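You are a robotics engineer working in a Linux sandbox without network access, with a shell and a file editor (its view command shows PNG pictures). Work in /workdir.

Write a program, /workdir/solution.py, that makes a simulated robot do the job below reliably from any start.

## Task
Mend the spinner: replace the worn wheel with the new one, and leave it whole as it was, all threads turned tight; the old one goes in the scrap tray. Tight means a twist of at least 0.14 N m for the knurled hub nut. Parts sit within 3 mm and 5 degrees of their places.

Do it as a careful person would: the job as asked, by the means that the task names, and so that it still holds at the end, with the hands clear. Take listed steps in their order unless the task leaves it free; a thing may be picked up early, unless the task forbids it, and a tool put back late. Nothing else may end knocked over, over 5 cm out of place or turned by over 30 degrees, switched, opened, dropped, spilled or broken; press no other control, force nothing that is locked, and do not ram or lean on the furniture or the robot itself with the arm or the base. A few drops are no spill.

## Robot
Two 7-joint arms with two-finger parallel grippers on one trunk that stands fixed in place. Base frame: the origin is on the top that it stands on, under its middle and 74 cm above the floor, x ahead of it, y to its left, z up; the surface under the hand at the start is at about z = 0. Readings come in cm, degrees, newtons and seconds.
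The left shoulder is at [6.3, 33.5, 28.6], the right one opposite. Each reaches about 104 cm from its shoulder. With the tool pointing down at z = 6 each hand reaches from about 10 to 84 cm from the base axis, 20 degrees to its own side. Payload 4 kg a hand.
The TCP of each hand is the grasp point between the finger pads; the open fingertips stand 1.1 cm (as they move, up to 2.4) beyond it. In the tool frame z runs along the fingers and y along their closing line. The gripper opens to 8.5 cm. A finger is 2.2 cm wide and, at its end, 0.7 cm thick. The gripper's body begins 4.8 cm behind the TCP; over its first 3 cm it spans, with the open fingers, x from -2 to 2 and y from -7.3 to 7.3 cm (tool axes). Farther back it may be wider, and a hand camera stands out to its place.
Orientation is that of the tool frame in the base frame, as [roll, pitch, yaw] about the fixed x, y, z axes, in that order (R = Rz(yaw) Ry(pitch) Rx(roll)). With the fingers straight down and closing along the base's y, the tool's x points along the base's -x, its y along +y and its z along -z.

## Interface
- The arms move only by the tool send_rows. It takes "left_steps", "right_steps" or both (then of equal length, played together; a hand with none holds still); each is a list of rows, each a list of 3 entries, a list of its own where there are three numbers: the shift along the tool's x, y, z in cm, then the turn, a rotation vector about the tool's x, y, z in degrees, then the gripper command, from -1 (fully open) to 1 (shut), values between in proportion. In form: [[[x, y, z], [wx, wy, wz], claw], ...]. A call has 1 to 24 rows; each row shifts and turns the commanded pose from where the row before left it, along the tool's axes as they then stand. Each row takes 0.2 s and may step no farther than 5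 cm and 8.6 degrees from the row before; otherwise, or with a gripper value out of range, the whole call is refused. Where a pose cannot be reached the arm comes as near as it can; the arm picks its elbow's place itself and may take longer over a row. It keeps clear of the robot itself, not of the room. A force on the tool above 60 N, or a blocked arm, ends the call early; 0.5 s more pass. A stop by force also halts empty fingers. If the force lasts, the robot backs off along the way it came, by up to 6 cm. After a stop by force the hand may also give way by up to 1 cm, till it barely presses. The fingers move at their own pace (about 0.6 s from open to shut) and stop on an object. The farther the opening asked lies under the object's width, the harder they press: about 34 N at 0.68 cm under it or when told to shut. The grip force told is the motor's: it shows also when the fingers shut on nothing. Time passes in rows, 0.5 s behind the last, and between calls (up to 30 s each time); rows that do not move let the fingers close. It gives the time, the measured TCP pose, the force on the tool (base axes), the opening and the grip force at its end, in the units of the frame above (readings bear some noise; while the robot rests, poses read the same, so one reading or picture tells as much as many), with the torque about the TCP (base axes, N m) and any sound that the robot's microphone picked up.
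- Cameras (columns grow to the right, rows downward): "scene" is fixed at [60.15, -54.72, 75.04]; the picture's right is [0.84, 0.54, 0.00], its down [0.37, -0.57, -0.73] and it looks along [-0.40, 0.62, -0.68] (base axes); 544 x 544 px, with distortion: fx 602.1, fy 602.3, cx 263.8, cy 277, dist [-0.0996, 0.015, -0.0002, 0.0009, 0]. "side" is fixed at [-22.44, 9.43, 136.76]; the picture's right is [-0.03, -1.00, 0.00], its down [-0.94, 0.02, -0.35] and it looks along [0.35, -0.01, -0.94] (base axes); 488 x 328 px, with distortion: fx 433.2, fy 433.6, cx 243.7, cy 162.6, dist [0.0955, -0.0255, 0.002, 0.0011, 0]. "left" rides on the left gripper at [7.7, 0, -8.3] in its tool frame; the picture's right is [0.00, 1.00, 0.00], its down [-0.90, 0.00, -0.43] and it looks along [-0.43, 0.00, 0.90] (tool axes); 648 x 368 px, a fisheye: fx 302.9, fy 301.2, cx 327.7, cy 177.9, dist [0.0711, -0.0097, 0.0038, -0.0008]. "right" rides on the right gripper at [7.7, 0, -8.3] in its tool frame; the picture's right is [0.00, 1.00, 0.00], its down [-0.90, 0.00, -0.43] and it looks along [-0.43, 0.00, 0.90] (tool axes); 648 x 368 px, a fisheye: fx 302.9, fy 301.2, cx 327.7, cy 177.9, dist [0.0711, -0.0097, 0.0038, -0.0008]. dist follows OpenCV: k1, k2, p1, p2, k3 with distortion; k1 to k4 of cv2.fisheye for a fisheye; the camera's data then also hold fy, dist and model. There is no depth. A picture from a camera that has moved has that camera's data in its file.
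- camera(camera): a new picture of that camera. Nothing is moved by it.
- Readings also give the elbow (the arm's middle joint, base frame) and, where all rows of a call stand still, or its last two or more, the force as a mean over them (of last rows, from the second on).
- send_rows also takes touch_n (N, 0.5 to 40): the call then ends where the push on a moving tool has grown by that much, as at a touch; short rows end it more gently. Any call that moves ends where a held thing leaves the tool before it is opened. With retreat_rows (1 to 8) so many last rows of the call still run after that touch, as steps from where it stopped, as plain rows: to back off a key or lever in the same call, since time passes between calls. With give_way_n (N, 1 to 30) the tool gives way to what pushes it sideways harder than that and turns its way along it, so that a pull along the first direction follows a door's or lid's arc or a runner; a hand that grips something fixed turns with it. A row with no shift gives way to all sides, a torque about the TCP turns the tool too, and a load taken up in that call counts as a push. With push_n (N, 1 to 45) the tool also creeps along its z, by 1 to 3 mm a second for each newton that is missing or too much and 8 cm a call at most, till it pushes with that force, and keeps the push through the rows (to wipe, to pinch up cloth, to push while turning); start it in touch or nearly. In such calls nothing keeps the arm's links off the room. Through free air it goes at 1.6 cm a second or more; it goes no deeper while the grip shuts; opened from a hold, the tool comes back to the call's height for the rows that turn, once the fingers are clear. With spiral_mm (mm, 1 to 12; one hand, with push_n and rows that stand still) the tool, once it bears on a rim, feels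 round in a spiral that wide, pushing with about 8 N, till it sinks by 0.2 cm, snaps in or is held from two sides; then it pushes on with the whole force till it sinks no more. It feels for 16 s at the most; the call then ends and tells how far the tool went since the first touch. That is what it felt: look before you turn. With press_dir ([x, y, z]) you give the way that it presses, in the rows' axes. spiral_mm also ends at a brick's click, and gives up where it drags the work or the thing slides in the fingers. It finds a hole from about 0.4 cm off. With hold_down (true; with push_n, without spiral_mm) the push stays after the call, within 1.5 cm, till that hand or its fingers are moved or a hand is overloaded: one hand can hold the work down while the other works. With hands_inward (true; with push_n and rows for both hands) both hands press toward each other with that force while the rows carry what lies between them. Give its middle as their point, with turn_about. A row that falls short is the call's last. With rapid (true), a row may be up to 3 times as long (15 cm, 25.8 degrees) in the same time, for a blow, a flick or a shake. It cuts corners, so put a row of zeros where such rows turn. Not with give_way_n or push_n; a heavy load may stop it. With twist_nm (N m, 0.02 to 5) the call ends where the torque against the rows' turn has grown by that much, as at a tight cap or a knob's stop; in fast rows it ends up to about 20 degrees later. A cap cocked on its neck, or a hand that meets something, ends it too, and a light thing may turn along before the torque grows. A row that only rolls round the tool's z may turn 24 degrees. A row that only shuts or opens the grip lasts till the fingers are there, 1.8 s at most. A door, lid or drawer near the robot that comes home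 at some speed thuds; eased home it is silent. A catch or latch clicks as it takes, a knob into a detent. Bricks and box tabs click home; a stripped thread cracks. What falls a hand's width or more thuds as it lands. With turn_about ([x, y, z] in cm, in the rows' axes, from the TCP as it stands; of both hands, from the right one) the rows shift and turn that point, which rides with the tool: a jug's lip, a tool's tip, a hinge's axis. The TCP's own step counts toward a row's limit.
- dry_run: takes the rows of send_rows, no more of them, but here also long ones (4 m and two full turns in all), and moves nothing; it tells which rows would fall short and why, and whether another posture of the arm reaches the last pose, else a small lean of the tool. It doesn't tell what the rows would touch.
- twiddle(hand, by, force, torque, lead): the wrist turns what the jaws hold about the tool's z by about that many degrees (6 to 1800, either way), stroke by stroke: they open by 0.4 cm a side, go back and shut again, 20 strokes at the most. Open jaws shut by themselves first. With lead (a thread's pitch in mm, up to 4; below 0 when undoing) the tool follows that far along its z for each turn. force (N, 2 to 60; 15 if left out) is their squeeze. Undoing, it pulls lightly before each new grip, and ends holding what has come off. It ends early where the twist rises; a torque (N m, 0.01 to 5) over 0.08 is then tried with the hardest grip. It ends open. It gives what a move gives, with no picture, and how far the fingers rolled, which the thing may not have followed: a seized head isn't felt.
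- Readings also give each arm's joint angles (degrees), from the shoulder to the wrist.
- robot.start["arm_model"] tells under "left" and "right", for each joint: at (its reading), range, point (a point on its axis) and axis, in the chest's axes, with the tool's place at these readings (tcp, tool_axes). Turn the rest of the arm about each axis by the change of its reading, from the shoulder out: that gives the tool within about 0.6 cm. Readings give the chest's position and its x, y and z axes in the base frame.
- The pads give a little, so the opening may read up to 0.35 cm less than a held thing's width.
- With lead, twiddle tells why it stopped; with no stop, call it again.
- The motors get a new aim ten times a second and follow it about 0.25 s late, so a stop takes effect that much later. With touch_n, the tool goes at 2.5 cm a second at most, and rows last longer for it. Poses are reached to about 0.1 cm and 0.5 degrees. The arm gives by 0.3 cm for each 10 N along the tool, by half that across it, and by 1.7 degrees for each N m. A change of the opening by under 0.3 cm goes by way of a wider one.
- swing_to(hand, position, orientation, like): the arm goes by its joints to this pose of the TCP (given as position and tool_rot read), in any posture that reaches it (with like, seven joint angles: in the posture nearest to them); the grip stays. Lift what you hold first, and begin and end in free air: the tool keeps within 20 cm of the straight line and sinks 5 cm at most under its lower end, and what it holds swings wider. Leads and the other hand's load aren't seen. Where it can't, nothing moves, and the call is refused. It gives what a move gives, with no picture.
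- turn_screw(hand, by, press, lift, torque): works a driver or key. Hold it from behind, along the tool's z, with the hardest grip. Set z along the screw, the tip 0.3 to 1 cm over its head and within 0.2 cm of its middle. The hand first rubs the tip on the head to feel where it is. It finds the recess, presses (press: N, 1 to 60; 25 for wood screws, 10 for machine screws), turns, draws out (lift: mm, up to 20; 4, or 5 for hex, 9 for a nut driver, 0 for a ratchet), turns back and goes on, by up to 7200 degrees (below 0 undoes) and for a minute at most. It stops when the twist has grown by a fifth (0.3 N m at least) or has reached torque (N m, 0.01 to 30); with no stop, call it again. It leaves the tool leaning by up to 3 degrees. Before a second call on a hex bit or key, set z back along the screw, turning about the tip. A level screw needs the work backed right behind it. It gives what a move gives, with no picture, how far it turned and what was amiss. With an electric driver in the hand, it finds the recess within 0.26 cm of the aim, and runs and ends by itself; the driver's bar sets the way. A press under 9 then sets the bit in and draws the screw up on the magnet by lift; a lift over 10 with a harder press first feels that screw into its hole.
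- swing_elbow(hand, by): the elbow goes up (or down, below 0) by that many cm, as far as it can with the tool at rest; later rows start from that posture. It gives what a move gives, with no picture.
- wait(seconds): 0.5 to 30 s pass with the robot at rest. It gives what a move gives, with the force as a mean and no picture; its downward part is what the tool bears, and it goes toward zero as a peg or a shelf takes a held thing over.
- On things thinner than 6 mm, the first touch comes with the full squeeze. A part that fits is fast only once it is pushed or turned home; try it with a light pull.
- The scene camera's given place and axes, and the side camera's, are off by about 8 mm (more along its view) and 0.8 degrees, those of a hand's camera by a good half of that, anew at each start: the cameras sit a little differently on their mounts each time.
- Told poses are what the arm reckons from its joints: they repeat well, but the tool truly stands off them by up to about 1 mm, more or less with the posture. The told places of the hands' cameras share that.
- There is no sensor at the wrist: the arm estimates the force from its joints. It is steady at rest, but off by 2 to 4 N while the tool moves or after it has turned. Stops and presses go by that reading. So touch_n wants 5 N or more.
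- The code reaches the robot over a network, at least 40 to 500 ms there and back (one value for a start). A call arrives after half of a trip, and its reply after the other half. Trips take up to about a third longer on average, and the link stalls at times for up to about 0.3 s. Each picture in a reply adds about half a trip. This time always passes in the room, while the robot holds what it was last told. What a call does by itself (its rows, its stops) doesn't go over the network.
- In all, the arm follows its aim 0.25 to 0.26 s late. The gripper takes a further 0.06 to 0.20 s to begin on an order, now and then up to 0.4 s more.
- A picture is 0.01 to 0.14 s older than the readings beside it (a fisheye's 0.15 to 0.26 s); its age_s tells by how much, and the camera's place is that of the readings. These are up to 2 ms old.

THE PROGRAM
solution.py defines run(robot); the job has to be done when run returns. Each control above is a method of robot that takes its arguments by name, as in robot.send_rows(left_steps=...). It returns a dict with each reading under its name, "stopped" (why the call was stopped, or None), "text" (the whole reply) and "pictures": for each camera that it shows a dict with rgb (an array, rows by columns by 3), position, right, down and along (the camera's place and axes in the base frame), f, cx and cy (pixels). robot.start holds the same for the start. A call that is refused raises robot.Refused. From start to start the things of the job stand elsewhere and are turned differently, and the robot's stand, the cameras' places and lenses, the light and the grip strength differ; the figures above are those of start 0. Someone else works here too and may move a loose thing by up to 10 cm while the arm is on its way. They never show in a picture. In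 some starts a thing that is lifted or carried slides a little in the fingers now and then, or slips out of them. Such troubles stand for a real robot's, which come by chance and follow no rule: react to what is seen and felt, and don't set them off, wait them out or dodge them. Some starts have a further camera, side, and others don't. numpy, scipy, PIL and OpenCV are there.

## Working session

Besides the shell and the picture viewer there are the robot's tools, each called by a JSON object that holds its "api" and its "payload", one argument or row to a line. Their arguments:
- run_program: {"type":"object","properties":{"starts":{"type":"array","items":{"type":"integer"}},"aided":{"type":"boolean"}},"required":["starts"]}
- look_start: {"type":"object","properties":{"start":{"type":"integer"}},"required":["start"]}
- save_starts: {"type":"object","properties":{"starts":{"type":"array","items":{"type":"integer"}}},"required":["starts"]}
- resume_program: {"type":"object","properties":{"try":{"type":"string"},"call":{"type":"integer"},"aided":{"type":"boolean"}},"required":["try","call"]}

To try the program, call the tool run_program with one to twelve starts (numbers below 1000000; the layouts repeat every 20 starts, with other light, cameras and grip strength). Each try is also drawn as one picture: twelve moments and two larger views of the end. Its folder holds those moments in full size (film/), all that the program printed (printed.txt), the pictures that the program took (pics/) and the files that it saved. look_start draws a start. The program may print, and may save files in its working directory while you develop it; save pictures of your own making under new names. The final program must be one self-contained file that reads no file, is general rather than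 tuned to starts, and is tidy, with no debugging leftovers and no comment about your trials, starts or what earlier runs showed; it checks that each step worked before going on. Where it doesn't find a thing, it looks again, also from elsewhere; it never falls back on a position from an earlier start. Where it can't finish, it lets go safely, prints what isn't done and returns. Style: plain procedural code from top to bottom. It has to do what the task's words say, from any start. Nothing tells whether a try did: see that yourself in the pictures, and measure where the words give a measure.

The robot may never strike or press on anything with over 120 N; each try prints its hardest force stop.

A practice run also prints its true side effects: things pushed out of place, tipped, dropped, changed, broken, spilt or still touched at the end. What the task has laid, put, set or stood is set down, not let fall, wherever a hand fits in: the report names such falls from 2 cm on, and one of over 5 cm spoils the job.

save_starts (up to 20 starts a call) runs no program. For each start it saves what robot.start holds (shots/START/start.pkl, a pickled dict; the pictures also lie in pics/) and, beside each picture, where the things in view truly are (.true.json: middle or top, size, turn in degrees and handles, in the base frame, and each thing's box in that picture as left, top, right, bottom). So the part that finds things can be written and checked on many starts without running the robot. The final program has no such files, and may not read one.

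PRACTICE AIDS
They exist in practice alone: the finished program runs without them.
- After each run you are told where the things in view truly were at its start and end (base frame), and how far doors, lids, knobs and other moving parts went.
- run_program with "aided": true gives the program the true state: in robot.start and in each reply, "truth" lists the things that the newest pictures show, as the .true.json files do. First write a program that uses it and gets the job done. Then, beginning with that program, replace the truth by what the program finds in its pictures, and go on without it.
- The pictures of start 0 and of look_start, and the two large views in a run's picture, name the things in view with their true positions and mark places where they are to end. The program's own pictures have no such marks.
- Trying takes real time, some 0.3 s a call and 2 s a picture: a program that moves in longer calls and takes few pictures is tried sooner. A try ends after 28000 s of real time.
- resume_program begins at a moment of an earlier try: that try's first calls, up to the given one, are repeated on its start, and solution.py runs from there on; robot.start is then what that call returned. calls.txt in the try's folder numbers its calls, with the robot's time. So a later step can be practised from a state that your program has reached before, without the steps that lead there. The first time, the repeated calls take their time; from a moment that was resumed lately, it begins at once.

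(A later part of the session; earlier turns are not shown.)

```bash
cd /workdir && ls && wc -l src/*.py && cat src/a_head.py src/b_see.py
```

```text
dev
pics
runs
shots
solution.py
src
start0
   74 src/a_head.py
  262 src/b_see.py
  229 src/c_move.py
  454 src/d_job.py
 1019 total
"""Mend the spinner: swap its worn wheel for the new one.

The right hand takes off the cap, the nut and the bush and stands them on the table, lays the worn wheel in the
scrap tray, and then fits the new wheel, the bush, the nut and the cap.

Lengths are in cm and angles in degrees. A hand pose is [x, y, z, yaw, lean, roll] of the TCP, with the fingers
straight down at lean and roll 0. The place of a part is its middle, in the base frame.
"""
from types import SimpleNamespace

import cv2
import numpy as np
from scipy import ndimage
from scipy.optimize import least_squares
from scipy.spatial.transform import Rotation

UP = np.array([0.0, 0.0, 1.0])
STILL = (0.0, 0.0, 0.0)
COMPASS = np.array([[1, 0], [0.707, 0.707], [0, 1], [-0.707, 0.707]])
FINGERS_DOWN = Rotation.from_euler("y", 180, degrees=True)
CAMERA = np.array([7.7, 0.0, -8.3])     # in the tool frame
WRIST = np.array([0.0, 0.0, -31.0])     # in the tool frame
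CAMERA_LEAN = 25                        # at this lean the hand's camera looks straight down
SHOULDERS = np.array([[6.3, 33.5, 28.6], [6.3, -33.5, 28.6]])
STAND = np.array([[0, 0, 40, 4.5], [4, 0, 14, 4], [6.3, 33.5, 40, 6], [6.3, -33.5, 40, 6]])   # x, y, top, radius
TALL = 28                               # the height assumed for anything unknown
LOOKOUTS = [(30, 0, 49), (34, 20, 49), (22, 14, 45), (30, -14, 45)]    # camera places that overlook the table
TRAVEL_HEIGHT = 14                      # with the TCP this high, a held part clears the spinner
WORK_YAW = -120                         # the middle of the wrist's range
YAWS = range(WORK_YAW - 120, WORK_YAW + 136, 15)
LEANS = range(-45, 46, 15)
PLAY = 1.2                              # how much wider than a part the fingers open
STROKE = 192                            # one turning stroke on the nut
PITCH = 0.125                           # of the axle's thread
AXLE_TOP = 8.7
TIGHT = 0.2                             # N m; above the 0.14 asked for, as the reading is noisy
PLATE = SimpleNamespace(name="wheel clamp", colour="green", size=(16, 12), top=0.8, floor=0.8)
TRAY = SimpleNamespace(name="scrap tray", colour="yellow", size=(15, 12), top=2.5, floor=0.4)

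# seat: the height of a part's middle on the whole spinner.  push: the force that seats it.
# bite: how far the fingertips reach past the middle of its first solid.  slide: how far it can slide and stay held.
# two_way: it has no upper side.  sure: the likeness from which a search takes it as found.
# solids: (radius, bottom, top) of its body.  circles: (radius, height) of its edges.  paint: circles in its colour.
CAP = SimpleNamespace(
    name="hub cap", width=3.6, height=2.2, seat=8.0, push=15, bite=0.8, slide=1.35, two_way=False,
    colour="grey", sure=0.47, solids=[(1.77, -1.1, 1.08)], paint=[(1.2, 1.1)],
    circles=[(1.77, 1.08), (1.77, -1.1), (1.47, -1.1)])
NUT = SimpleNamespace(
    name="hub nut", width=2.6, height=1.0, seat=8.1, push=6, bite=0.33, slide=0.7, two_way=True,
    colour="grey", sure=0.53, solids=[(1.3, -0.5, 0.5)], paint=[(0.9, 0.5)],
    circles=[(0.42, 0.5), (1.3, 0.5), (1.3, -0.5), (0.42, -0.5)])
BUSH = SimpleNamespace(
    name="bush", width=2.15, height=1.8, seat=6.7, push=8, bite=0.25, slide=0.65, two_way=False,
    colour="yellow", sure=0.43, solids=[(1.08, 0.1, 0.9), (0.66, -0.9, 0.1)], paint=[(0.7, 0.6), (0.45, -0.4)],
    circles=[(0.42, 0.9), (1.08, 0.9), (1.08, 0.1), (0.66, -0.85), (0.42, -0.9)])
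NEW_WHEEL = SimpleNamespace(
    name="new wheel", width=5.6, height=2.0, seat=5.8, push=8, bite=0.68, slide=1.2, two_way=True,
    colour="red", sure=0.55, solids=[(2.78, -0.3, 0.3), (2.5, -1.0, 1.0)], paint=[(2.35, 0.8)],
    circles=[(radius, side) for radius in (0.83, 1.55, 1.8, 2.04) for side in (1.0, -1.0)] + [(2.78, 0.0)])
WORN_WHEEL = SimpleNamespace(**{**vars(NEW_WHEEL), "name": "worn wheel", "colour": "brown"})
CAP_MOUTH = SimpleNamespace(**{**vars(CAP), "solids": [], "circles": CAP.circles[-1:]})
PARTS = (CAP, NUT, BUSH, WORN_WHEEL, NEW_WHEEL)


class Slipped(Exception):
    """A part is no longer in the fingers, or not where it was left."""


class Stuck(Exception):
    """The job cannot go on."""


class OutOfReach(Stuck):
    """The arm cannot get to a pose from the posture it is in."""


# ---------------------------------------------------------------- pictures

def make_view(picture, mount):
    """Prepare a hand camera's picture: its brightness slopes, its colour masks and its corrected place."""
    soft = cv2.GaussianBlur(np.asarray(picture["rgb"], np.float32), (0, 0), 1.0) + 5
    slopes = [cv2.Sobel(np.log(soft + 20), cv2.CV_32F, 1 - k, k) / 8 for k in (0, 1)]
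    dull = soft[(soft.min(-1) > 0.6 * soft.max(-1)) & (soft.min(-1) > 40)]
    white = np.median(dull / dull.mean(-1, keepdims=True), 0) if len(dull) else 1
    r, g, b = np.moveaxis(soft / white, -1, 0)
    masks = {"red": (r > 1.7 * g) & (r > 1.5 * b) & (g < 1.6 * b),
             "yellow": (g > 1.45 * b) & (r > 0.95 * g) & (r < 1.7 * g),
             "brown": (r > 1.15 * g) & (r < 1.9 * g) & (g > b) & (g < 1.6 * b),
             "green": (g > 1.15 * r) & (g > b),
             "grey": (r < 1.2 * g) & (g < 1.2 * b) & (g < 1.2 * r)}
    view = SimpleNamespace(picture=picture, slopes=slopes, masks={k: np.float32(m) for k, m in masks.items()},
                           told=np.array([picture["right"], picture["down"], picture["along"]], float))
    return remount(view, mount)


def remount(view, mount):
    """Correct a view by the shift and turn with which the camera truly sits on the hand."""
    axes = Rotation.from_rotvec(mount[3:], degrees=True).as_matrix() @ view.told
    return SimpleNamespace(**{**vars(view), "eye": view.picture["position"] + mount[:3] @ view.told, "axes": axes})


def look(job):
    return make_view(job.robot.camera(camera="right")["pictures"]["right"], job.mount)


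def project(view, points):
    """The pixels at which the fisheye lens shows these points."""
    lens = view.picture
    x, y, z = np.moveaxis(np.float32(points - view.eye) @ np.float32(view.axes.T), -1, 0)
    radius = np.hypot(x, y) + 1e-6
    angle = np.arctan2(radius, z)
    scale = angle * np.polyval(np.float32([*lens["dist"][::-1], 1]), angle ** 2) / radius
    return np.float32(np.stack([lens["cx"] + lens["f"] * scale * x, lens["cy"] + lens["fy"] * scale * y], -1))


def sample(image, pixels):
    return cv2.remap(image, pixels, None, cv2.INTER_LINEAR)


def unit(vectors):
    return vectors / (np.linalg.norm(vectors, axis=-1, keepdims=True) + 1e-9)


def spokes(axis, count):
    """Unit vectors spread evenly round an axis."""
    first = unit(np.cross(axis, [0.6, 0.5, 0.62]))
    angles = np.linspace(0, 2 * np.pi, count, endpoint=False)[:, None]
    return np.cos(angles) * first + np.sin(angles) * np.cross(axis, first)


def outline(part, eye, axis):
    """Points and tangents of a part's edges that an eye can see, all taken from the part's middle."""
    points, tangents = [], []
    for radius, height in part.circles:
        ring = spokes(axis, int(16 + 16 * radius))
        points.append(radius * ring + height * axis)
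        tangents.append(np.cross(axis, ring))
    flank = np.cross(axis, unit(eye))
    for radius, bottom, top in part.solids:
        for height in np.linspace(bottom, top, int(5 * (top - bottom) * np.linalg.norm(flank)) + 1)[1:-1]:
            points += [height * axis + radius * unit(flank), height * axis - radius * unit(flank)]
            tangents += [axis, axis]
    points, tangents = np.vstack(points), np.vstack(tangents)
    rays = points[:, None] + unit(eye - points)[:, None] * np.geomspace(0.08, 5, 24)[:, None]
    along, across = rays @ axis, np.linalg.norm(np.cross(rays, axis), axis=-1)
    seen = np.ones(len(points), bool)
    for radius, bottom, top in part.solids:
        seen &= ~((across < radius - 0.01) & (along > bottom + 0.01) & (along < top - 0.01)).any(1)
    return points[seen], tangents[seen]


def likeness(view, part, places, axis):
    """How well the part's colour and its edges in all directions match the picture at each of these nearby places."""
    middle = places.mean(0)
    points, tangents = outline(part, view.eye - middle, axis)
    strokes = project(view, middle + points + 0.1 * tangents) - project(view, middle + points)
    weights = np.linalg.norm(strokes, axis=1, keepdims=True) * (unit(strokes) @ COMPASS.T) ** 4
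    tx, ty = unit(strokes).T[..., None]
    pixels = project(view, places[:, None] + points)
    gx, gy = (sample(slope, pixels) for slope in view.slopes)
    across, along = (np.sqrt(slope ** 2 @ np.float32([1, 1, 1]) / 3) for slope in (gx * ty - gy * tx, gx * tx + gy * ty))
    edges = (across - 1.5 * along).clip(0) / (across + 0.02) @ np.float32(weights / weights.sum(0))
    paint = np.vstack([radius * spokes(axis, 12) + height * axis for radius, height in part.paint])
    halo = 0.8 * part.width * spokes(unit(view.eye - middle), 12)
    inside, outside = (sample(view.masks[part.colour], project(view, places[:, None] + ring)).mean(1)
                       for ring in (paint, halo))
    stands_out = (inside - 3 * outside).clip(0) * (part.colour != "grey")
    return edges.prod(1) ** 0.25 * (np.minimum(0.3 + inside, 1) + 0.3 * stands_out)


def fit(views, part, guess, span, depth=0.0, axis=UP):
    """The part's best place and its likeness in the two views that show it best, or in the only one.

    The place lies within span of the guess sideways, and within depth along the first view's line of sight.
    """
    place, eye = np.array(guess, float), views[0].eye
    step = 1.5 * np.linalg.norm(place - eye) / views[0].picture["f"] * np.array([1, 1, 1.5 if views[1:] else 5])
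    reach = np.array([span, span, depth])
    for _ in range(3):
        counts = np.round(reach / step)
        shifts = step * np.stack(np.meshgrid(*(np.arange(-n, n + 1) for n in counts)), -1).reshape(-1, 3)
        places = place + shifts @ [[1, 0, 0], [0, 1, 0], unit(eye - place)]
        batches = np.array_split(places, len(places) // 4000 + 1)
        scores = np.block([[likeness(view, part, batch, axis) for batch in batches] for view in views])
        scores = np.sort(scores, axis=0)[-2:].mean(0)
        place = places[scores.argmax()]
        reach, step = np.minimum(reach, step), step / 3
    return place, scores.max()


def table_grid(cell, height=0.0):
    x, y = np.meshgrid(np.arange(-8, 56, cell), np.arange(-48, 48, cell), indexing="ij")
    return np.dstack([x, y, np.full_like(x, height)])


def patches(view, mask, height, gap):
    """The x, y points of each patch of a mask, taken to lie at this height, with gaps closed; largest first."""
    grid = table_grid(0.2, height)
    marked = sample(mask, project(view, grid)) > 0.5
    labels, count = ndimage.label(ndimage.maximum_filter(marked, round(gap / 0.2)))
    return sorted((grid[marked & (labels == k), :2] for k in range(1, count + 1)), key=len, reverse=True)


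def find_rectangle(view, thing):
    """The middle and the two side directions of the plate or the tray, or None if the view doesn't show it whole."""
    angles = np.radians(np.arange(180))
    frames = np.array([[np.cos(angles), np.sin(angles)], [-np.sin(angles), np.cos(angles)]]).transpose(2, 0, 1)
    for points in patches(view, view.masks[thing.colour], thing.top, 2.0)[:3]:
        spread = frames @ points.T
        low, high = spread.min(2, keepdims=True), spread.max(2, keepdims=True)
        right_size = np.abs((high - low)[..., 0] + 0.3 - thing.size).sum(1) < 2.5
        on_border = (np.minimum(spread - low, high - spread) < 0.5).sum((1, 2))
        best = (right_size * on_border).argmax()
        if right_size[best]:
            middle = (low + high)[best, :, 0] / 2 @ frames[best]
            return SimpleNamespace(**vars(thing), middle=middle, sides=frames[best])
    return None


def within(rectangle, points, margin=0.0):
    offsets = np.abs((points[..., :2] - rectangle.middle) @ rectangle.sides.T)
    return (offsets < np.array(rectangle.size) / 2 + margin).all(-1)


def find_cap(view, plate):
    place, score = fit([view], CAP, [*plate.middle, CAP.seat], 7)
    return place if score > 0.33 else None


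def find_new_wheel(view, plate):
    fits = [fit([view], NEW_WHEEL, [*points.mean(0), NEW_WHEEL.height / 2], 2.5)
            for points in patches(view, view.masks["red"], NEW_WHEEL.height, 1.0)[:8]]
    fits = [(place, score) for place, score in fits if score > 0.55 and not within(plate, place)]
    return max(fits, key=lambda found: found[1])[0] if fits else None


def calibrate(sightings):
    """The camera's true mount and the axle's x, y, from uncorrected sightings of the cap from several sides."""
    def errors(unknowns):
        mount, cap = unknowns[:6], np.append(unknowns[6:], CAP.seat)
        terms = [mount / 0.35]
        for view, place in sightings:
            true = remount(view, mount)
            seen = view.axes @ (place - view.eye)
            miss = true.axes @ (cap - true.eye) - seen
            terms += [np.cross(miss, unit(seen)) / 0.03, [miss @ unit(seen) / (0.001 * seen @ seen)]]
        return np.concatenate(terms)

    solution = least_squares(errors, np.append(np.zeros(6), sightings[0][1][:2]), loss="soft_l1", f_scale=2)
    if np.percentile(np.abs(solution.fun[6:]), 75) > 4:
        raise Stuck("the views of the hub cap do not agree")
    return solution.x[:6], solution.x[6:]


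def map_table(job, view):
    """The spots of the open table, and columns along the rim of whatever unknown things stand round it."""
    grid = table_grid(1.0)
    steepness = np.sqrt(sum(slope ** 2 for slope in view.slopes).mean(-1))
    sharp = np.float32(steepness > max(0.028, 4 * np.median(steepness)))
    marks = sample(cv2.blur(sharp, (5, 5)) + 1, project(view, grid)) - 1
    unknown, known = marks > 0.3, known_obstacles(job)
    for share in (0, 0.5, 1):
        scale = view.eye[2] / (view.eye[2] - share * known[:, 2])
        hidden = view.eye[:2] + scale[:, None] * (known[:, :2] - view.eye[:2])
        unknown &= (np.linalg.norm(grid[..., None, :2] - hidden, axis=-1) - scale * known[:, 3]).min(-1) > 2.3
    labels, _ = ndimage.label(ndimage.distance_transform_edt(~unknown & (marks > -0.1)) > 2.5)
    table = labels == np.bincount(labels[labels > 0]).argmax()
    rim = grid[unknown & (ndimage.distance_transform_edt(~table) < 4.5), :2]
    return grid[table, :2], np.c_[rim, np.tile([TALL, 0], (len(rim), 1))]


def ground_at(job, places):
    return np.maximum(within(job.plate, places) * PLATE.floor, within(job.tray, places) * TRAY.floor)


def half_height(part, axis):
    return abs(axis[2]) * part.height / 2 + np.linalg.norm(axis[:2]) * part.width / 2


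def resting_axes(part):
    """The ways in which a part can come to rest: upright, on its side at any heading, or upside down."""
    return [UP, *spokes(UP, 16)[:8]] if part.two_way else [UP, *spokes(UP, 16), -UP]


def matches(job, views, part, around, radius):
    """Places and axes near a spot with which the part is like what two of the views show; the likest first."""
    step = views[0].eye[2] / 150
    tile = step * np.stack(np.meshgrid(range(-15, 15), range(-15, 15), 0), -1).reshape(-1, 3)
    found = []
    for middle in table_grid(28 * step).reshape(-1, 3):
        if np.linalg.norm(middle[:2] - around[:2]) > radius or np.linalg.norm(job.table - middle[:2], axis=1).min() > 9:
            continue
        for axis in resting_axes(part):
            places = middle + tile + np.outer(ground_at(job, middle + tile) + half_height(part, axis), UP)
            scores = np.reshape([likeness(view, part, places, axis) for view in views], (-1, 30, 30))
            scores = np.sqrt(np.sort(ndimage.maximum_filter(scores, (1, 3, 3)), axis=0)[-2:].prod(0))
            found.append((scores.max(), places[scores.argmax()], axis))
            if scores.max() < 0.1:
                break
    return [(place, axis) for score, place, axis in sorted(found, key=lambda one: -one[0]) if score > 0.25]


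def suspects(job, views, part, around, radius):
    """Those matches that are neither another part nor something that was there from the beginning."""
    examined, left = list(clamp_columns(job)[:, :2]), []
    for guess, axis in matches(job, views, part, around, radius):
        if len(left) < 4 and np.linalg.norm(guess[:2] - examined, axis=1).min() > max(0.7 * part.width, 2):
            examined.append(guess[:2])
            place, score = fit(views, part, guess, 0.5, 0.6, axis)
            rivals = [fit(views, other, place, 0.8, 1.0)[1] - 0.05 for other in PARTS if other is not part]
            if part is not NEW_WHEEL:
                rivals.append(1.3 * fit(job.first_views, part, place, 0.2, 0.3, axis)[1])
            if score > max(rivals):
                left.append((place, axis))
    return left


def make_out(views, part, guess, axis):
    """The likeness, place and axis with which the part best explains a suspect, also if it leans on something."""
    place, score = fit(views, part, guess, 0.2, 0.3, axis)
    for nudge in (0.3, 0.2, 0.12, 0.06):
        for tilted in unit(axis + nudge * spokes(axis, 6)):
            shifted, tilted_score = fit(views, part, place, 0.2, 0.3, tilted)
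            if tilted_score > score + 0.004:
                score, place, axis = tilted_score, shifted, tilted
    return score, place, axis


def cap_axis(views, place, axis):
    """The axis or its reverse, whichever points from the cap's open end to its closed one."""
    votes = 0
    for view in views:
        facing = unit(view.eye - place) @ axis
        hollow = fit([view], CAP_MOUTH, place, 0.1, axis=-np.sign(facing) * axis)[1] - 0.3
        votes -= facing * hollow * (abs(facing) > 0.3)
    return axis if votes >= 0 else -axis
```

```bash
cd /workdir && cat src/c_move.py
```

```text
# ---------------------------------------------------------------- moving the hand

def rotation_of(pose):
    return Rotation.from_euler("ZYX", pose[3:], degrees=True) * FINGERS_DOWN


def pose_of(place, rotation):
    yaw, lean, roll = (rotation * FINGERS_DOWN).as_euler("ZYX", degrees=True)
    return np.array([*place, (yaw - WORK_YAW + 180) % 360 + WORK_YAW - 180, lean, roll])


def pose_for(place, point, yaw, lean=0.0):
    """The hand pose that brings a point of the tool frame to this place."""
    pose = np.array([*place, yaw, lean, 0.0])
    pose[:3] -= rotation_of(pose).apply(point)
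    return pose


def at_height(pose, height):
    return np.array([*pose[:2], height, *pose[3:]])


def raised(pose, rise):
    return at_height(pose, pose[2] + rise)


def measured(job):
    rotation = Rotation.from_euler("xyz", job.reading["right_tool_rot"], degrees=True)
    return pose_of(job.reading["right_position"], rotation)


def tip_reach(opening):
    """How far the fingertips stand beyond the TCP."""
    return np.interp(opening, [2, 3.6, 5.6, 7, 8.5], [2.43, 2.31, 1.98, 1.63, 1.11])


def row(job, shift=STILL, turn=STILL):
    return [[float(v) for v in shift], [float(v) for v in turn], float(1 - 2 * job.opening / 8.5)]


def rows_through(job, poses, shift, turn=8.0, ease=False):
    """Rows from the commanded pose through these poses, in steps no longer than shift and turn."""
    path = [job.pose]
    for goal in poses:
        change = goal - path[-1]
        count = int(max(np.linalg.norm(change[:3]) / shift, np.linalg.norm(change[3:]) / turn)) + 1
        path += list(np.linspace(path[-1], goal, count + 1)[1:])
    if ease:
        path[-1:] = [path[-1] + left * (path[-2] - path[-1]) for left in (0.4, 0.1, 0, 0)]
    rows = []
    for start, goal in zip(path, path[1:]):
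        back = rotation_of(start).inv()
        rows.append(row(job, back.apply(goal[:3] - start[:3]), (back * rotation_of(goal)).as_rotvec(degrees=True)))
    return rows


def roll_rows(job, degrees, step=16):
    """Rows that roll the hand about its fingers, clockwise as seen from above."""
    count = int(abs(degrees) / step) + 1
    return [row(job, turn=[0, 0, degrees / count])] * count


def send(job, rows, **options):
    """Play rows and keep track of the commanded pose, from which the next rows count. Returns why they stopped."""
    for first in range(0, len(rows), 24):
        batch = rows[first:first + 24]
        place, rotation = job.pose[:3], rotation_of(job.pose)
        last_held = held_place(job) if job.held else None
        for shift, turn, _ in batch:
            place, rotation = place + rotation.apply(shift), rotation * Rotation.from_rotvec(turn, degrees=True)
        job.reading = job.robot.send_rows(right_steps=batch, **options)
        cut_short = job.reading["stopped"] or "push_n" in options or "out of reach" in job.reading["text"]
        job.pose = measured(job) if cut_short else pose_of(place, rotation)
        if job.held and job.reading["right_gripper_width"] < job.held.width - 0.5:
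            job.places[job.held.part.name], job.held = (last_held + held_place(job)) / 2, None
            raise Slipped
        if job.reading["stopped"]:
            return job.reading["stopped"]
    return None


def move(job, *poses, step=4.0):
    """Go through these poses in free air and come to rest."""
    stopped = send(job, rows_through(job, poses, step, ease=True))
    job.pose = (job.pose + measured(job)) / 2
    if stopped or np.linalg.norm(measured(job)[:3] - poses[-1][:3]) > 1.5:
        raise OutOfReach(f"the hand did not get where it was sent ({stopped or 'out of reach'})")


def route(job, goal):
    """The way to a pose: straight if it is near, else up, across and down, with a steep lean only at the ends."""
    if np.linalg.norm(goal[:2] - job.pose[:2]) < 1.5 and np.abs(goal[3:] - job.pose[3:]).max() < 5:
        return [at_height(goal, max(goal[2], job.pose[2])), goal]
    tops = np.array([job.pose, goal])
    in_place = job.held and np.linalg.norm(goal[:2] - job.pose[:2]) < 6 < np.linalg.norm(goal[:2] - job.axle) - 5
    tops[:, 2] = tops[:, 2].clip(7 if in_place else TRAVEL_HEIGHT)
    tops[np.abs(tops[:, 4]) > 33, 4] = 0
    return [*tops, goal]


def travel(job, goal):
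    move(job, *route(job, goal), step=2.0 if job.held else 4.0)


def reachable(job, goal):
    return "fall short" not in job.robot.dry_run(right_steps=rows_through(job, route(job, goal), 10.0, 25.0))["text"]


def set_opening(job, opening):
    job.opening = opening
    send(job, [row(job)])


def feel_down(job, height, beyond=0.0, step=0.25):
    """Lower the TCP to this height, or a little beyond, till something bears it. Returns how far above it ended."""
    for _ in range(4):
        before = job.pose[2]
        stopped = send(job, rows_through(job, [at_height(job.pose, height - beyond)], step), touch_n=5.5)
        if not stopped or job.pose[2] < height + 0.12 or before - job.pose[2] < 0.12:
            break
    return measured(job)[2] - height


def clear_the_table(job):
    """Raise both hands, and swing the left one out of the way."""
    rises = {hand: max(42 - job.reading[hand + "_position"][2], 0) for hand in ("left", "right")}
    count = int(max(rises.values()) / 4.5) + 1
    steps = {}
    for hand, rise in rises.items():
        rotation = Rotation.from_euler("xyz", job.reading[hand + "_tool_rot"], degrees=True)
        steps[hand + "_steps"] = [row(job, rotation.inv().apply(UP * rise / count))] * count
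    job.robot.send_rows(**steps)
    job.reading = job.robot.swing_to(hand="left", position=[32, 43, 52], orientation=[180, 0, 0],
                                     like=[-20, 0, 0, 65, 0, 115, 0])
    job.pose = measured(job)


def overlook(job, lookout):
    """Take a picture of the table from high above."""
    pose = pose_for(lookout, CAMERA, 0, CAMERA_LEAN)
    if job.pose[2] < 25:
        move(job, at_height(job.pose, 30))
    orientation = rotation_of(pose).as_euler("xyz", degrees=True)
    try:
        job.reading = job.robot.swing_to(hand="right", position=pose[:3].tolist(), orientation=orientation.tolist(),
                                         like=[35, 25, -10, 55, -15, 110, 130])
    except job.robot.Refused:
        send(job, rows_through(job, [pose], 4.0, ease=True))
    job.pose = measured(job)
    set_opening(job, 0)
    return look(job)


# ---------------------------------------------------------------- room for the hand

def clamp_columns(job):
    """The axle, the inner wheel, the fork and the clamp's block, as upright columns: x, y, top, radius."""
    ahead = job.plate.sides[0] * np.sign(job.plate.sides[0] @ (job.plate.middle - job.axle))
    clamp = np.array([[0, 0, AXLE_TOP, 0.4], [0, 0, 4, 2.8], [4, -1, 4.6, 1.5], [7.3, -3, 5.2, 2.2], [7.3, 0, 5.2, 2.2]])
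    clamp[:, :2] = job.axle + clamp[:, :2] @ [ahead, [-ahead[1], ahead[0]]]
    return clamp


def known_obstacles(job, but=None):
    """The clamp with its plate, the tray and the spinner's parts, as columns."""
    columns = list(clamp_columns(job))
    for thing, radius in ((job.plate, 0.8), (job.tray, 0.4)):
        corner = np.array(thing.size) / 2 - radius
        for u in np.linspace(-1, 1, 13):
            for v in np.linspace(-1, 1, 11):
                top = thing.top if max(abs(u), abs(v)) == 1 else thing.floor
                columns.append([*(thing.middle + corner * [u, v] @ thing.sides), top, radius])
    for part in PARTS:
        if part is not but:
            columns.append([*(job.places[part.name] + half_height(part, job.axes[part.name]) * UP), part.width / 2])
    return np.array(columns)


def obstacles(job, but):
    return np.vstack([known_obstacles(job, but), job.walls, STAND])


def clearance(pose, opening, columns):
    """The least gap between the hand, modelled as balls, and the columns that reach above its fingertips."""
    side, tip = opening / 2, tip_reach(opening)
    finger = np.array([[0.65, side + 0.35, tip - 0.45, 0.45], [-0.65, side + 0.35, tip - 0.45, 0.45],
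                       [0, side + 0.4, tip - 2, 1.0], [0, side + 1.2, -2, 1.5], [0, 5.3, -6, 2.2]])
    body = [[0, 0, -7, 3], [0, 0, -11, 4.5], [0, 0, -17, 4.5], [0, 0, -23, 4.5], [*WRIST, 7],
            [7.7, 0, -10, 2.7], [-5, 0, -11, 2.5]]
    balls = np.vstack([finger, finger * [1, -1, 1, 1], body])
    centres = pose[:3] + rotation_of(pose).apply(balls[:, :3])
    columns = columns[columns[:, 2] > centres[:, 2].min() - 0.5]
    beside = np.linalg.norm(centres[:, None, :2] - columns[:, :2], axis=-1) - columns[:, 3]
    above = centres[:, 2:] - columns[:, 2]
    return (np.hypot(beside.clip(0), above.clip(0)) - balls[:, 3:]).min(initial=10)


def drawback(pose, opening, columns):
    """How much speaks against a pose: little room, a cramped or stretched arm, a wrist turned far from its middle."""
    room = clearance(pose, opening, columns)
    stretch = np.linalg.norm(pose[:3] + rotation_of(pose).apply(WRIST) - SHOULDERS[1])
    strain = 5 * max(26 - stretch, stretch - 65, 0) + ((pose[3] - WORK_YAW) / 100) ** 2
    return max(2 - room, 0) + 60 * max(0.25 - room, 0) + strain


def choose_pose(job, poses, opening, part, cost=lambda pose: abs(pose[4]) / 5):
    """Of these hand poses, the one in reach with the least drawback and cost."""
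    columns = obstacles(job, part)
    for pose in sorted(poses, key=lambda pose: drawback(pose, opening, columns) + cost(pose)):
        if reachable(job, pose):
            return pose
    raise OutOfReach(f"no hand pose in reach serves for the {part.name}")


def free_spots(job, part):
    """Bare spots near the axle where the upright hand has room all round; the best first."""
    columns = obstacles(job, part)
    gaps = np.linalg.norm(job.table[:, None] - columns[:, :2], axis=-1) - columns[:, 3]
    wanted = np.interp(columns[:, 2], [1, 2.5, 9, 14], [5, 5.5, 10, 13]) + max(part.width / 2 - 2, 0)
    cramped = (1 - gaps / wanted).clip(0).max(1)
    near_shoulders = ([20, 26] - np.linalg.norm(job.table[:, None] - SHOULDERS[:, :2], axis=-1)).clip(0).sum(1)
    cost = np.linalg.norm(job.table - job.axle, axis=1) + 20 * cramped + 150 * cramped ** 2 + 8 * near_shoulders
    spots = []
    for _ in range(6):
        spots.append(job.table[cost.argmin()])
        cost[np.linalg.norm(job.table - spots[-1], axis=1) < 7] = np.inf
    return np.array(spots)
```

```bash
cd /workdir && cat src/d_job.py
```

```text
# ---------------------------------------------------------------- finding a part again

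def look_round(job, part, spot, radius):
    """Look at a spot from three sides. Returns the likeness, place and axis of what is most like the part near it."""
    views = []
    job.opening = 8.5
    for side in (WORK_YAW + 90, WORK_YAW, WORK_YAW - 90):
        poses = [pose_for([*spot[:2], 1], [-2, 0, distance], side + aside, lean)
                 for distance in (13, 19, 30) for aside in (-30, 0, 30) for lean in (0, 15, -15)]
        travel(job, choose_pose(job, poses, job.opening, part,
                                lambda pose: pose[2] / 2 + abs(pose[3] - side) / 15 + abs(pose[4]) / 5))
        views.append(look(job))
    found = [make_out(views, part, *suspect) for suspect in suspects(job, views, part, spot, radius)]
    found = [(score, place, settled(part, cap_axis(views, place, axis) if part is CAP else axis))
             for score, place, axis in found if abs(ground_at(job, place) + half_height(part, axis) - place[2]) < 1.1]
    return max(found, key=lambda one: one[0], default=(0, spot, UP))


def settled(part, axis):
    """A measured axis, made exactly upright or level where it nearly is."""
    if part.two_way and axis[2] < 0:
        axis = -axis
    if abs(axis[2]) > 0.97:
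        return np.sign(axis[2]) * UP
    return unit(axis * [1, 1, 0]) if abs(axis[2]) < 0.22 else axis


def felt_on_axle(job, part):
    """Feel for the part's top with the fingertips astride the axle, and note its height. Tells whether it is there."""
    job.opening = max(part.width / 2 - 0.3, 1.3)
    pose = pose_for([*job.axle, part.seat + part.height / 2], [0, 0, tip_reach(job.opening)], job.pose[3])
    move(job, at_height(pose, job.pose[2]))
    proud = feel_down(job, pose[2], beyond=0.5, step=0.3)
    job.places[part.name], job.axes[part.name] = np.append(job.axle, part.seat + proud), UP
    return proud > -0.25


def search(job, part):
    """Find a part that has slipped or been moved: on the axle, near where it was last, then all over the table."""
    last = job.places[part.name]
    if np.linalg.norm(last[:2] - job.axle) < 10 and felt_on_axle(job, part):
        return
    best = look_round(job, part, last, 22)
    if best[0] > part.sure and np.linalg.norm(best[1][:2] - last[:2]) > 8:
        best = look_round(job, part, best[1], 6)
    if best[0] < part.sure:
        views = [overlook(job, lookout) for lookout in LOOKOUTS]
        for spot in [place for place, _ in suspects(job, views, part, job.axle, 80)] + [job.axle, job.tray.middle]:
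            if best[0] < part.sure:
                best = max(best, look_round(job, part, spot, 10), key=lambda one: one[0])
    if best[0] < part.sure - 0.1:
        raise Stuck(f"the {part.name} cannot be found")
    _, job.places[part.name], job.axes[part.name] = best


def see_again(job, part):
    """Measure the place of a part just under the hand. Returns how far that is from where it was thought to be."""
    place = job.places[part.name]
    job.places[part.name], score = fit([look(job)], part, place, 1.5, axis=job.axes[part.name])
    if score < 0.36:
        raise Slipped
    return np.linalg.norm(job.places[part.name] - place)


# ---------------------------------------------------------------- taking and leaving a part

def on_axle(job, part):
    place = job.places[part.name]
    return np.linalg.norm(place[:2] - job.axle) < 0.5 and place[2] > 4


def pinch(part, axis, yaw):
    """The width that fingers at this yaw close on, and the way from the part's middle to where they do."""
    if abs(axis @ [-np.sin(np.radians(yaw)), np.cos(np.radians(yaw)), 0]) > 0.7:
        return part.height, np.zeros(3)
    radius, bottom, top = part.solids[0]
    return 2 * radius, (bottom + top) / 2 * axis


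def off_ground(pose, opening, ground):
    """The pose, raised if a corner of the fingers would touch the ground."""
    corners = rotation_of(pose).apply([[side, 0, tip_reach(opening)] for side in (-1.1, 1.1)])
    return raised(pose, max(ground + 0.1 - pose[2] - corners[:, 2].min(), 0))


def grip_pose(part, place, axis, yaw, lean):
    """The hand pose that grips a part; leaning fingers take a low one with their lower corners."""
    width, offset = pinch(part, axis, yaw)
    bite = part.bite + 0.25 * (abs(axis[2]) < 0.7)
    for aside in np.array([0, 0.3, 0.6, 0.85]) * -np.sign(lean):
        pose = pose_for(place + offset, [aside, 0, tip_reach(width) - bite], yaw, lean)
        clear = off_ground(pose, width, place[2] - half_height(part, axis))
        if clear[2] == pose[2]:
            break
    return clear


def grip_poses(part, place, axis):
    """All hand poses in which the fingers close across the part's axis, or on the ends of a part on its side."""
    if abs(axis[2]) == 1:
        return [grip_pose(part, place, axis, yaw, lean) for yaw in YAWS for lean in LEANS]
    heading = np.degrees(np.arctan2(axis[1], axis[0]))
    across, endwise = (np.arange(YAWS[0] + (heading + turn - YAWS[0]) % 180, YAWS[-1], 180) for turn in (0, 90))
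    turns = [(yaw, lean) for yaw in across for lean in LEANS] + [(yaw, 0) for yaw in endwise if axis[2] == 0]
    return [grip_pose(part, place, axis, *turn) for turn in turns]


def righting(part, pose, axis):
    """For a part taken in this pose: the lean at which to set it down, and the quarter turns it then still lacks."""
    x, y, z = rotation_of(pose).inv().apply(axis)
    lean = np.degrees(np.arctan2(x, -z)) if abs(y) < 0.7 else 89.9
    if part.two_way:
        lean = (lean + 90) % 180 - 90
    lacking = int(np.ceil((abs(lean) - LEANS[-1] - 3) / 90))
    return lean - 90 * np.sign(lean) * lacking, lacking


def held_place(job):
    pose = measured(job)
    return pose[:3] + rotation_of(pose).apply(job.held.point)


def close_on(job, part):
    """Shut the fingers and note how the part lies in them. Tells whether they closed on it."""
    axis = job.axes[part.name]
    lean, lacking = righting(part, job.pose, axis)
    set_opening(job, 0)
    pose, width = measured(job), job.reading["right_gripper_width"]
    back = rotation_of(pose).inv()
    if abs(width - pinch(part, axis, pose[3])[0]) < 0.35:
        job.held = SimpleNamespace(part=part, width=width, lean=lean, lacking=lacking, axis=back.apply(axis),
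                                   point=back.apply(job.places[part.name] - pose[:3]) * [1, 0, 1])
    return job.held is not None


def let_go(job, part):
    """Open the fingers and raise them clear of the part."""
    if job.held:
        job.places[part.name] = held_place(job)
        job.axes[part.name] = settled(part, rotation_of(job.pose).apply(job.held.axis))
    job.held = None
    set_opening(job, part.width + PLAY)
    move(job, raised(job.pose, 2 * half_height(part, job.axes[part.name]) + 1), step=1.5)


def reach_round(job, part, lean):
    """Bring the open fingers round a part, if possible so that it will stand upright at this lean."""
    place, axis = job.places[part.name], job.axes[part.name]

    def cost(pose):
        upright_at, lacking = righting(part, pose, axis)
        blocked = sum((np.abs(pose - other) < [1.5, 1.5, 1.5, 25, 10, 10]).all() for other in job.blocked)
        return 15 * lacking + 25 * blocked + min(abs(upright_at - lean), 20) / 4 + abs(pose[4]) / 15

    job.opening = part.width + PLAY
    pose = choose_pose(job, grip_poses(part, place, axis), job.opening, part, cost)
    above = raised(pose, 2 * half_height(part, axis) + 1)
    while above[2] < TRAVEL_HEIGHT and clearance(above, job.opening, obstacles(job, part)) < 0.8:
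        above = raised(above, 1)
    travel(job, above)
    if not on_axle(job, part):
        if see_again(job, part) > 0.8:
            return False
        pose = grip_pose(part, job.places[part.name], axis, *pose[3:5])
        job.opening = pinch(part, axis, pose[3])[0] + PLAY
        move(job, at_height(pose, above[2]))
    if feel_down(job, pose[2], step=0.4) < part.slide / 2:
        return True
    job.blocked.append(pose)
    move(job, above, step=1.5)
    return False


def take(job, part, lean):
    """Take a part from the axle or from wherever it lies. Tells whether it is in the fingers."""
    threaded = on_axle(job, part)
    if threaded and part is NUT:
        unscrew_nut(job)
    elif not reach_round(job, part, lean):
        return False
    if not close_on(job, part):
        let_go(job, part)
        raise Slipped
    if threaded:
        move(job, raised(job.pose, max(AXLE_TOP + 0.8 + part.height / 2 - held_place(job)[2], 0)), step=0.4)
    return True


def set_down(job, part, spots):
    """Carry the held part to the handiest of these spots and leave it there. Tells whether there was room."""
    held, columns = job.held, obstacles(job, part)
    rest = (part.width if held.lacking == 1 else part.height) / 2

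    def cost(pose):
        place = pose[:3] + rotation_of(pose).apply(held.point)
        rank = np.linalg.norm(spots - place[:2], axis=1).argmin()
        if not held.lacking:
            return 3 * rank
        axis = settled(part, rotation_of(pose).apply(held.axis))
        return 3 * rank + min(drawback(grip, part.width + PLAY, columns) + 25 * righting(part, grip, axis)[1]
                              for grip in grip_poses(part, np.append(place[:2], rest), axis) if grip[4] % 45 == 0)

    poses = [off_ground(pose_for([*spot, ground + rest], held.point, yaw, held.lean), held.width, ground)
             for spot, ground in zip(spots, ground_at(job, spots)) for yaw in YAWS]
    pose = choose_pose(job, poses, part.width + PLAY, part, cost)
    travel(job, raised(pose, 3.0))
    if feel_down(job, pose[2] + part.slide, step=0.5) > 0.15:
        job.walls = np.vstack([job.walls, [*held_place(job), 2]])
        return False
    feel_down(job, pose[2], beyond=0.6, step=0.12)
    let_go(job, part)
    job.places[part.name][2] = ground_at(job, job.places[part.name]) + rest
    if held.lacking or abs(held.lean) > 33:
        search(job, part)
    else:
        see_again(job, part)
    return True


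# ---------------------------------------------------------------- the nut's thread

def regrip_nut(job, yaw):
    """Open the fingers, roll back to this yaw, and line up with the nut."""
    job.opening, job.held = NUT.width + PLAY, None
    send(job, [row(job)] + roll_rows(job, job.pose[3] - yaw))
    move(job, grip_pose(NUT, job.places[NUT.name], UP, yaw, 0))


def turn_nut(job, degrees, step=16, **options):
    """Grip the nut, turn it, and note its new height. Returns why the turn stopped early, if it did."""
    job.opening, before = 0, job.pose[3]
    stopped = send(job, [row(job)] + roll_rows(job, degrees, step) + [row(job)], **options)
    if job.reading["right_gripper_width"] < NUT.width - 0.35:
        let_go(job, NUT)
        raise Slipped
    height = job.places[NUT.name][2] + PITCH * (job.pose[3] - before) / 360
    job.places[NUT.name] = np.append(job.axle, np.clip(height, NUT.seat, AXLE_TOP + 0.2))
    return stopped


def nut_is_free(job):
    """Tell by a light pull whether the gripped nut is off its thread. If so, it is left lifted a little."""
    before = measured(job)[2]
    send(job, [row(job, [0, 0, -0.25])])
    return measured(job)[2] - before > 0.13 and not send(job, [row(job, [0, 0, -0.15])] * 3, touch_n=6)


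def unscrew_nut(job):
    """Undo the nut stroke by stroke until it follows a light pull."""
    job.opening = NUT.width + PLAY
    pose = grip_pose(NUT, job.places[NUT.name], UP, WORK_YAW - STROKE / 2, 0)
    travel(job, raised(pose, 2))
    feel_down(job, pose[2], step=0.4)
    for _ in range(30):
        turn_nut(job, -STROKE)
        before = measured(job)[2]
        if nut_is_free(job):
            job.places[NUT.name][2] += measured(job)[2] - before
            return
        regrip_nut(job, pose[3])
    raise Stuck("the hub nut does not come off")


def borne_twist(job):
    """The most twist that the nut bears, from the drop in the torque each time the fingers let go of it.

    The twist rises and falls every 30 degrees as the fingers slip over the knurls; two such rounds are averaged.
    """
    twists = []
    for _ in range(8):
        turn_nut(job, 7.5, step=4)
        wound_up = job.reading["right_ft_torque"][2]
        set_opening(job, NUT.width + 0.6)
        twists.append(wound_up - job.reading["right_ft_torque"][2])
    return np.reshape(twists, (2, 4)).mean(0).max()


def screw_nut(job):
    """Turn the nut, held on the start of its thread, until it is tight. Tells whether the thread took."""
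    yaw = job.pose[3]
    job.places[NUT.name] = held_place(job)
    turn_nut(job, STROKE, push_n=5)
    if nut_is_free(job):
        return False
    for _ in range(22):
        down = job.places[NUT.name][2] <= NUT.seat
        regrip_nut(job, yaw)
        turn_nut(job, STROKE - 60 * down)
        if down and borne_twist(job) > TIGHT:
            return True
    raise Stuck("the hub nut does not turn tight")


# ---------------------------------------------------------------- the steps

def survey(job):
    """Find the spinner, the tray, the new wheel and the free table, and learn how the camera sits."""
    cap = wheel = None
    views = []
    for lookout in LOOKOUTS:
        views.append(overlook(job, lookout))
        job.plate = job.plate or find_rectangle(views[-1], PLATE)
        cap = find_cap(views[-1], job.plate) if job.plate else None
        if cap is not None:
            break
    else:
        raise Stuck("the spinner cannot be found")

    sightings = []
    job.opening = 8.5
    for point, yaw in (([4, 7, 14], -30), ([0.5, 0, 3], -30), ([0.5, 0, 3], -120), ([0.5, 0, 3], -210),
                       ([4, -6, 8], -180)):
        move(job, pose_for(cap, point, yaw))
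        view = look(job)
        place, score = fit([view], CAP, cap, 2.0, depth=1.5)
        if score > 0.3:
            sightings.append((view, place))
    if len(sightings) < 4:
        raise Stuck("the hub cap cannot be made out from near")
    job.mount, job.axle = calibrate(sightings)

    job.plate = find_rectangle(remount(views[-1], job.mount), PLATE) or job.plate
    for k, lookout in enumerate(LOOKOUTS):
        view = remount(views[k], job.mount) if k < len(views) else overlook(job, lookout)
        job.tray = job.tray or find_rectangle(view, TRAY)
        wheel = find_new_wheel(view, job.plate) if wheel is None else wheel
        if job.tray and wheel is not None:
            break
    else:
        raise Stuck("the new wheel or the scrap tray cannot be found")
    job.places = {part.name: np.append(job.axle, part.seat) for part in PARTS}
    job.axes = {part.name: UP for part in PARTS}
    job.places[NEW_WHEEL.name] = wheel
    job.first_views = [remount(view, job.mount) for view in views + [view for view, _ in sightings]]
    job.table, job.walls = map_table(job, job.first_views[0])


def park(job, part):
    """Leave the held part on a free spot of the table. Tells whether it stands upright."""
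    for _ in range(4):
        if set_down(job, part, free_spots(job, part)):
            return job.axes[part.name][2] == 1
    raise Stuck(f"there is no room to set the {part.name} down")


def in_tray(job, part):
    """Look for the tray anew, and tell whether the part is seen in it."""
    for lookout in LOOKOUTS:
        view = overlook(job, lookout)
        tray = find_rectangle(view, TRAY)
        if tray:
            job.tray = tray
            place, score = fit([view], part, [*tray.middle, TRAY.floor + part.height / 2], 5)
            return score > 0.3 and within(tray, place, -part.width / 2 + 0.5)
    raise Stuck("the scrap tray cannot be found")


def scrap(job, part):
    """Lay the held part in the scrap tray. Tells whether it lies there."""
    if not set_down(job, part, job.tray.middle[None]):
        park(job, part)
    return in_tray(job, part)


def tray_lean(job, part):
    """The lean that the hand needs to reach into the tray."""
    place = np.append(job.tray.middle, TRAY.floor + part.height / 2)
    return choose_pose(job, grip_poses(part, place, UP), part.width + PLAY, part)[4]


def lower_onto_axle(job, part):
    """Lower the held part over the axle, feeling round where it catches. Tells whether it got to its height."""
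    goal = job.pose[2] + (AXLE_TOP + 0.2 if part is NUT else part.seat) - held_place(job)[2]
    for leeway in (0.17, part.slide, part.slide, part.slide):
        if feel_down(job, goal, beyond=0.3) < leeway:
            send(job, [row(job)] * 3, push_n=part.push)
            return True
        send(job, [row(job)] * 2, push_n=part.push, spiral_mm=4)
    return False


def mount(job, part):
    """Fit the held part on the axle; one that won't go on is set down for a new grip. Tells whether it sits."""
    yaw = WORK_YAW + STROKE / 2 if part is NUT else WORK_YAW
    travel(job, pose_for([*job.axle, AXLE_TOP + 0.7 + part.slide + part.height / 2], job.held.point, yaw))
    if not lower_onto_axle(job, part) or (part is NUT and not screw_nut(job)):
        move(job, at_height(job.pose, TRAVEL_HEIGHT), step=0.5)
        park(job, part)
        return False
    let_go(job, part)
    if not felt_on_axle(job, part):
        raise Slipped
    return job.places[part.name][2] < part.seat + 0.13


def bring(job, part, deliver):
    """Take a part and deliver it, beginning again whenever it slips, has been moved or needs a better grip."""
    lost = twisted = False
    for _ in range(25):
        try:
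            if twisted:
                twisted = False
                overlook(job, LOOKOUTS[0])
            if lost:
                search(job, part)
                lost = False
            lean = tray_lean(job, part) if deliver is scrap else 0
            if not (job.held or take(job, part, lean)):
                continue
            if job.held.lacking or abs(job.held.lean - lean) > 3:
                if park(job, part) and deliver is park:
                    return
            elif deliver(job, part):
                return
        except Slipped:
            lost = True
            set_opening(job, min(job.reading["right_gripper_width"] + 0.6, 8.5))
            send(job, rows_through(job, route(job, job.pose + [0, 0, 0, 90, 0, 0])[:1], 3.0))
        except OutOfReach:
            twisted = True
    raise Stuck(f"the {part.name} could not be brought to its place")


def withdraw(job):
    """Stand down whatever is still held, and take the hand clear."""
    held, job.held = job.held, None
    if held:
        feel_down(job, 2.0)
    set_opening(job, min(job.reading["right_gripper_width"] + PLAY, 8.5))
    send(job, rows_through(job, [at_height(job.pose, max(job.pose[2], 25))], 2.0))


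def run(robot):
    job = SimpleNamespace(robot=robot, reading=robot.start, opening=8.5, held=None, mount=np.zeros(6),
                          plate=None, tray=None)
    job.pose = measured(job)
    steps = [("take off", park, CAP), ("take off", park, NUT), ("take off", park, BUSH), ("scrap", scrap, WORN_WHEEL),
             ("fit", mount, NEW_WHEEL), ("fit", mount, BUSH), ("screw on", mount, NUT), ("fit", mount, CAP)]
    try:
        clear_the_table(job)
        survey(job)
        while steps:
            _, deliver, part = steps[0]
            bring(job, part, deliver)
            steps.pop(0)
            if not steps and not in_tray(job, WORN_WHEEL):
                steps.append(("scrap", scrap, WORN_WHEEL))
        print("The spinner is mended and the worn wheel lies in the scrap tray.")
    except (Stuck, robot.Refused) as trouble:
        print(f"Stopped: {trouble}.")
        print("Not done: " + ", ".join(f"{verb} the {part.name}" for verb, _, part in steps) + ".")
    withdraw(job)
```

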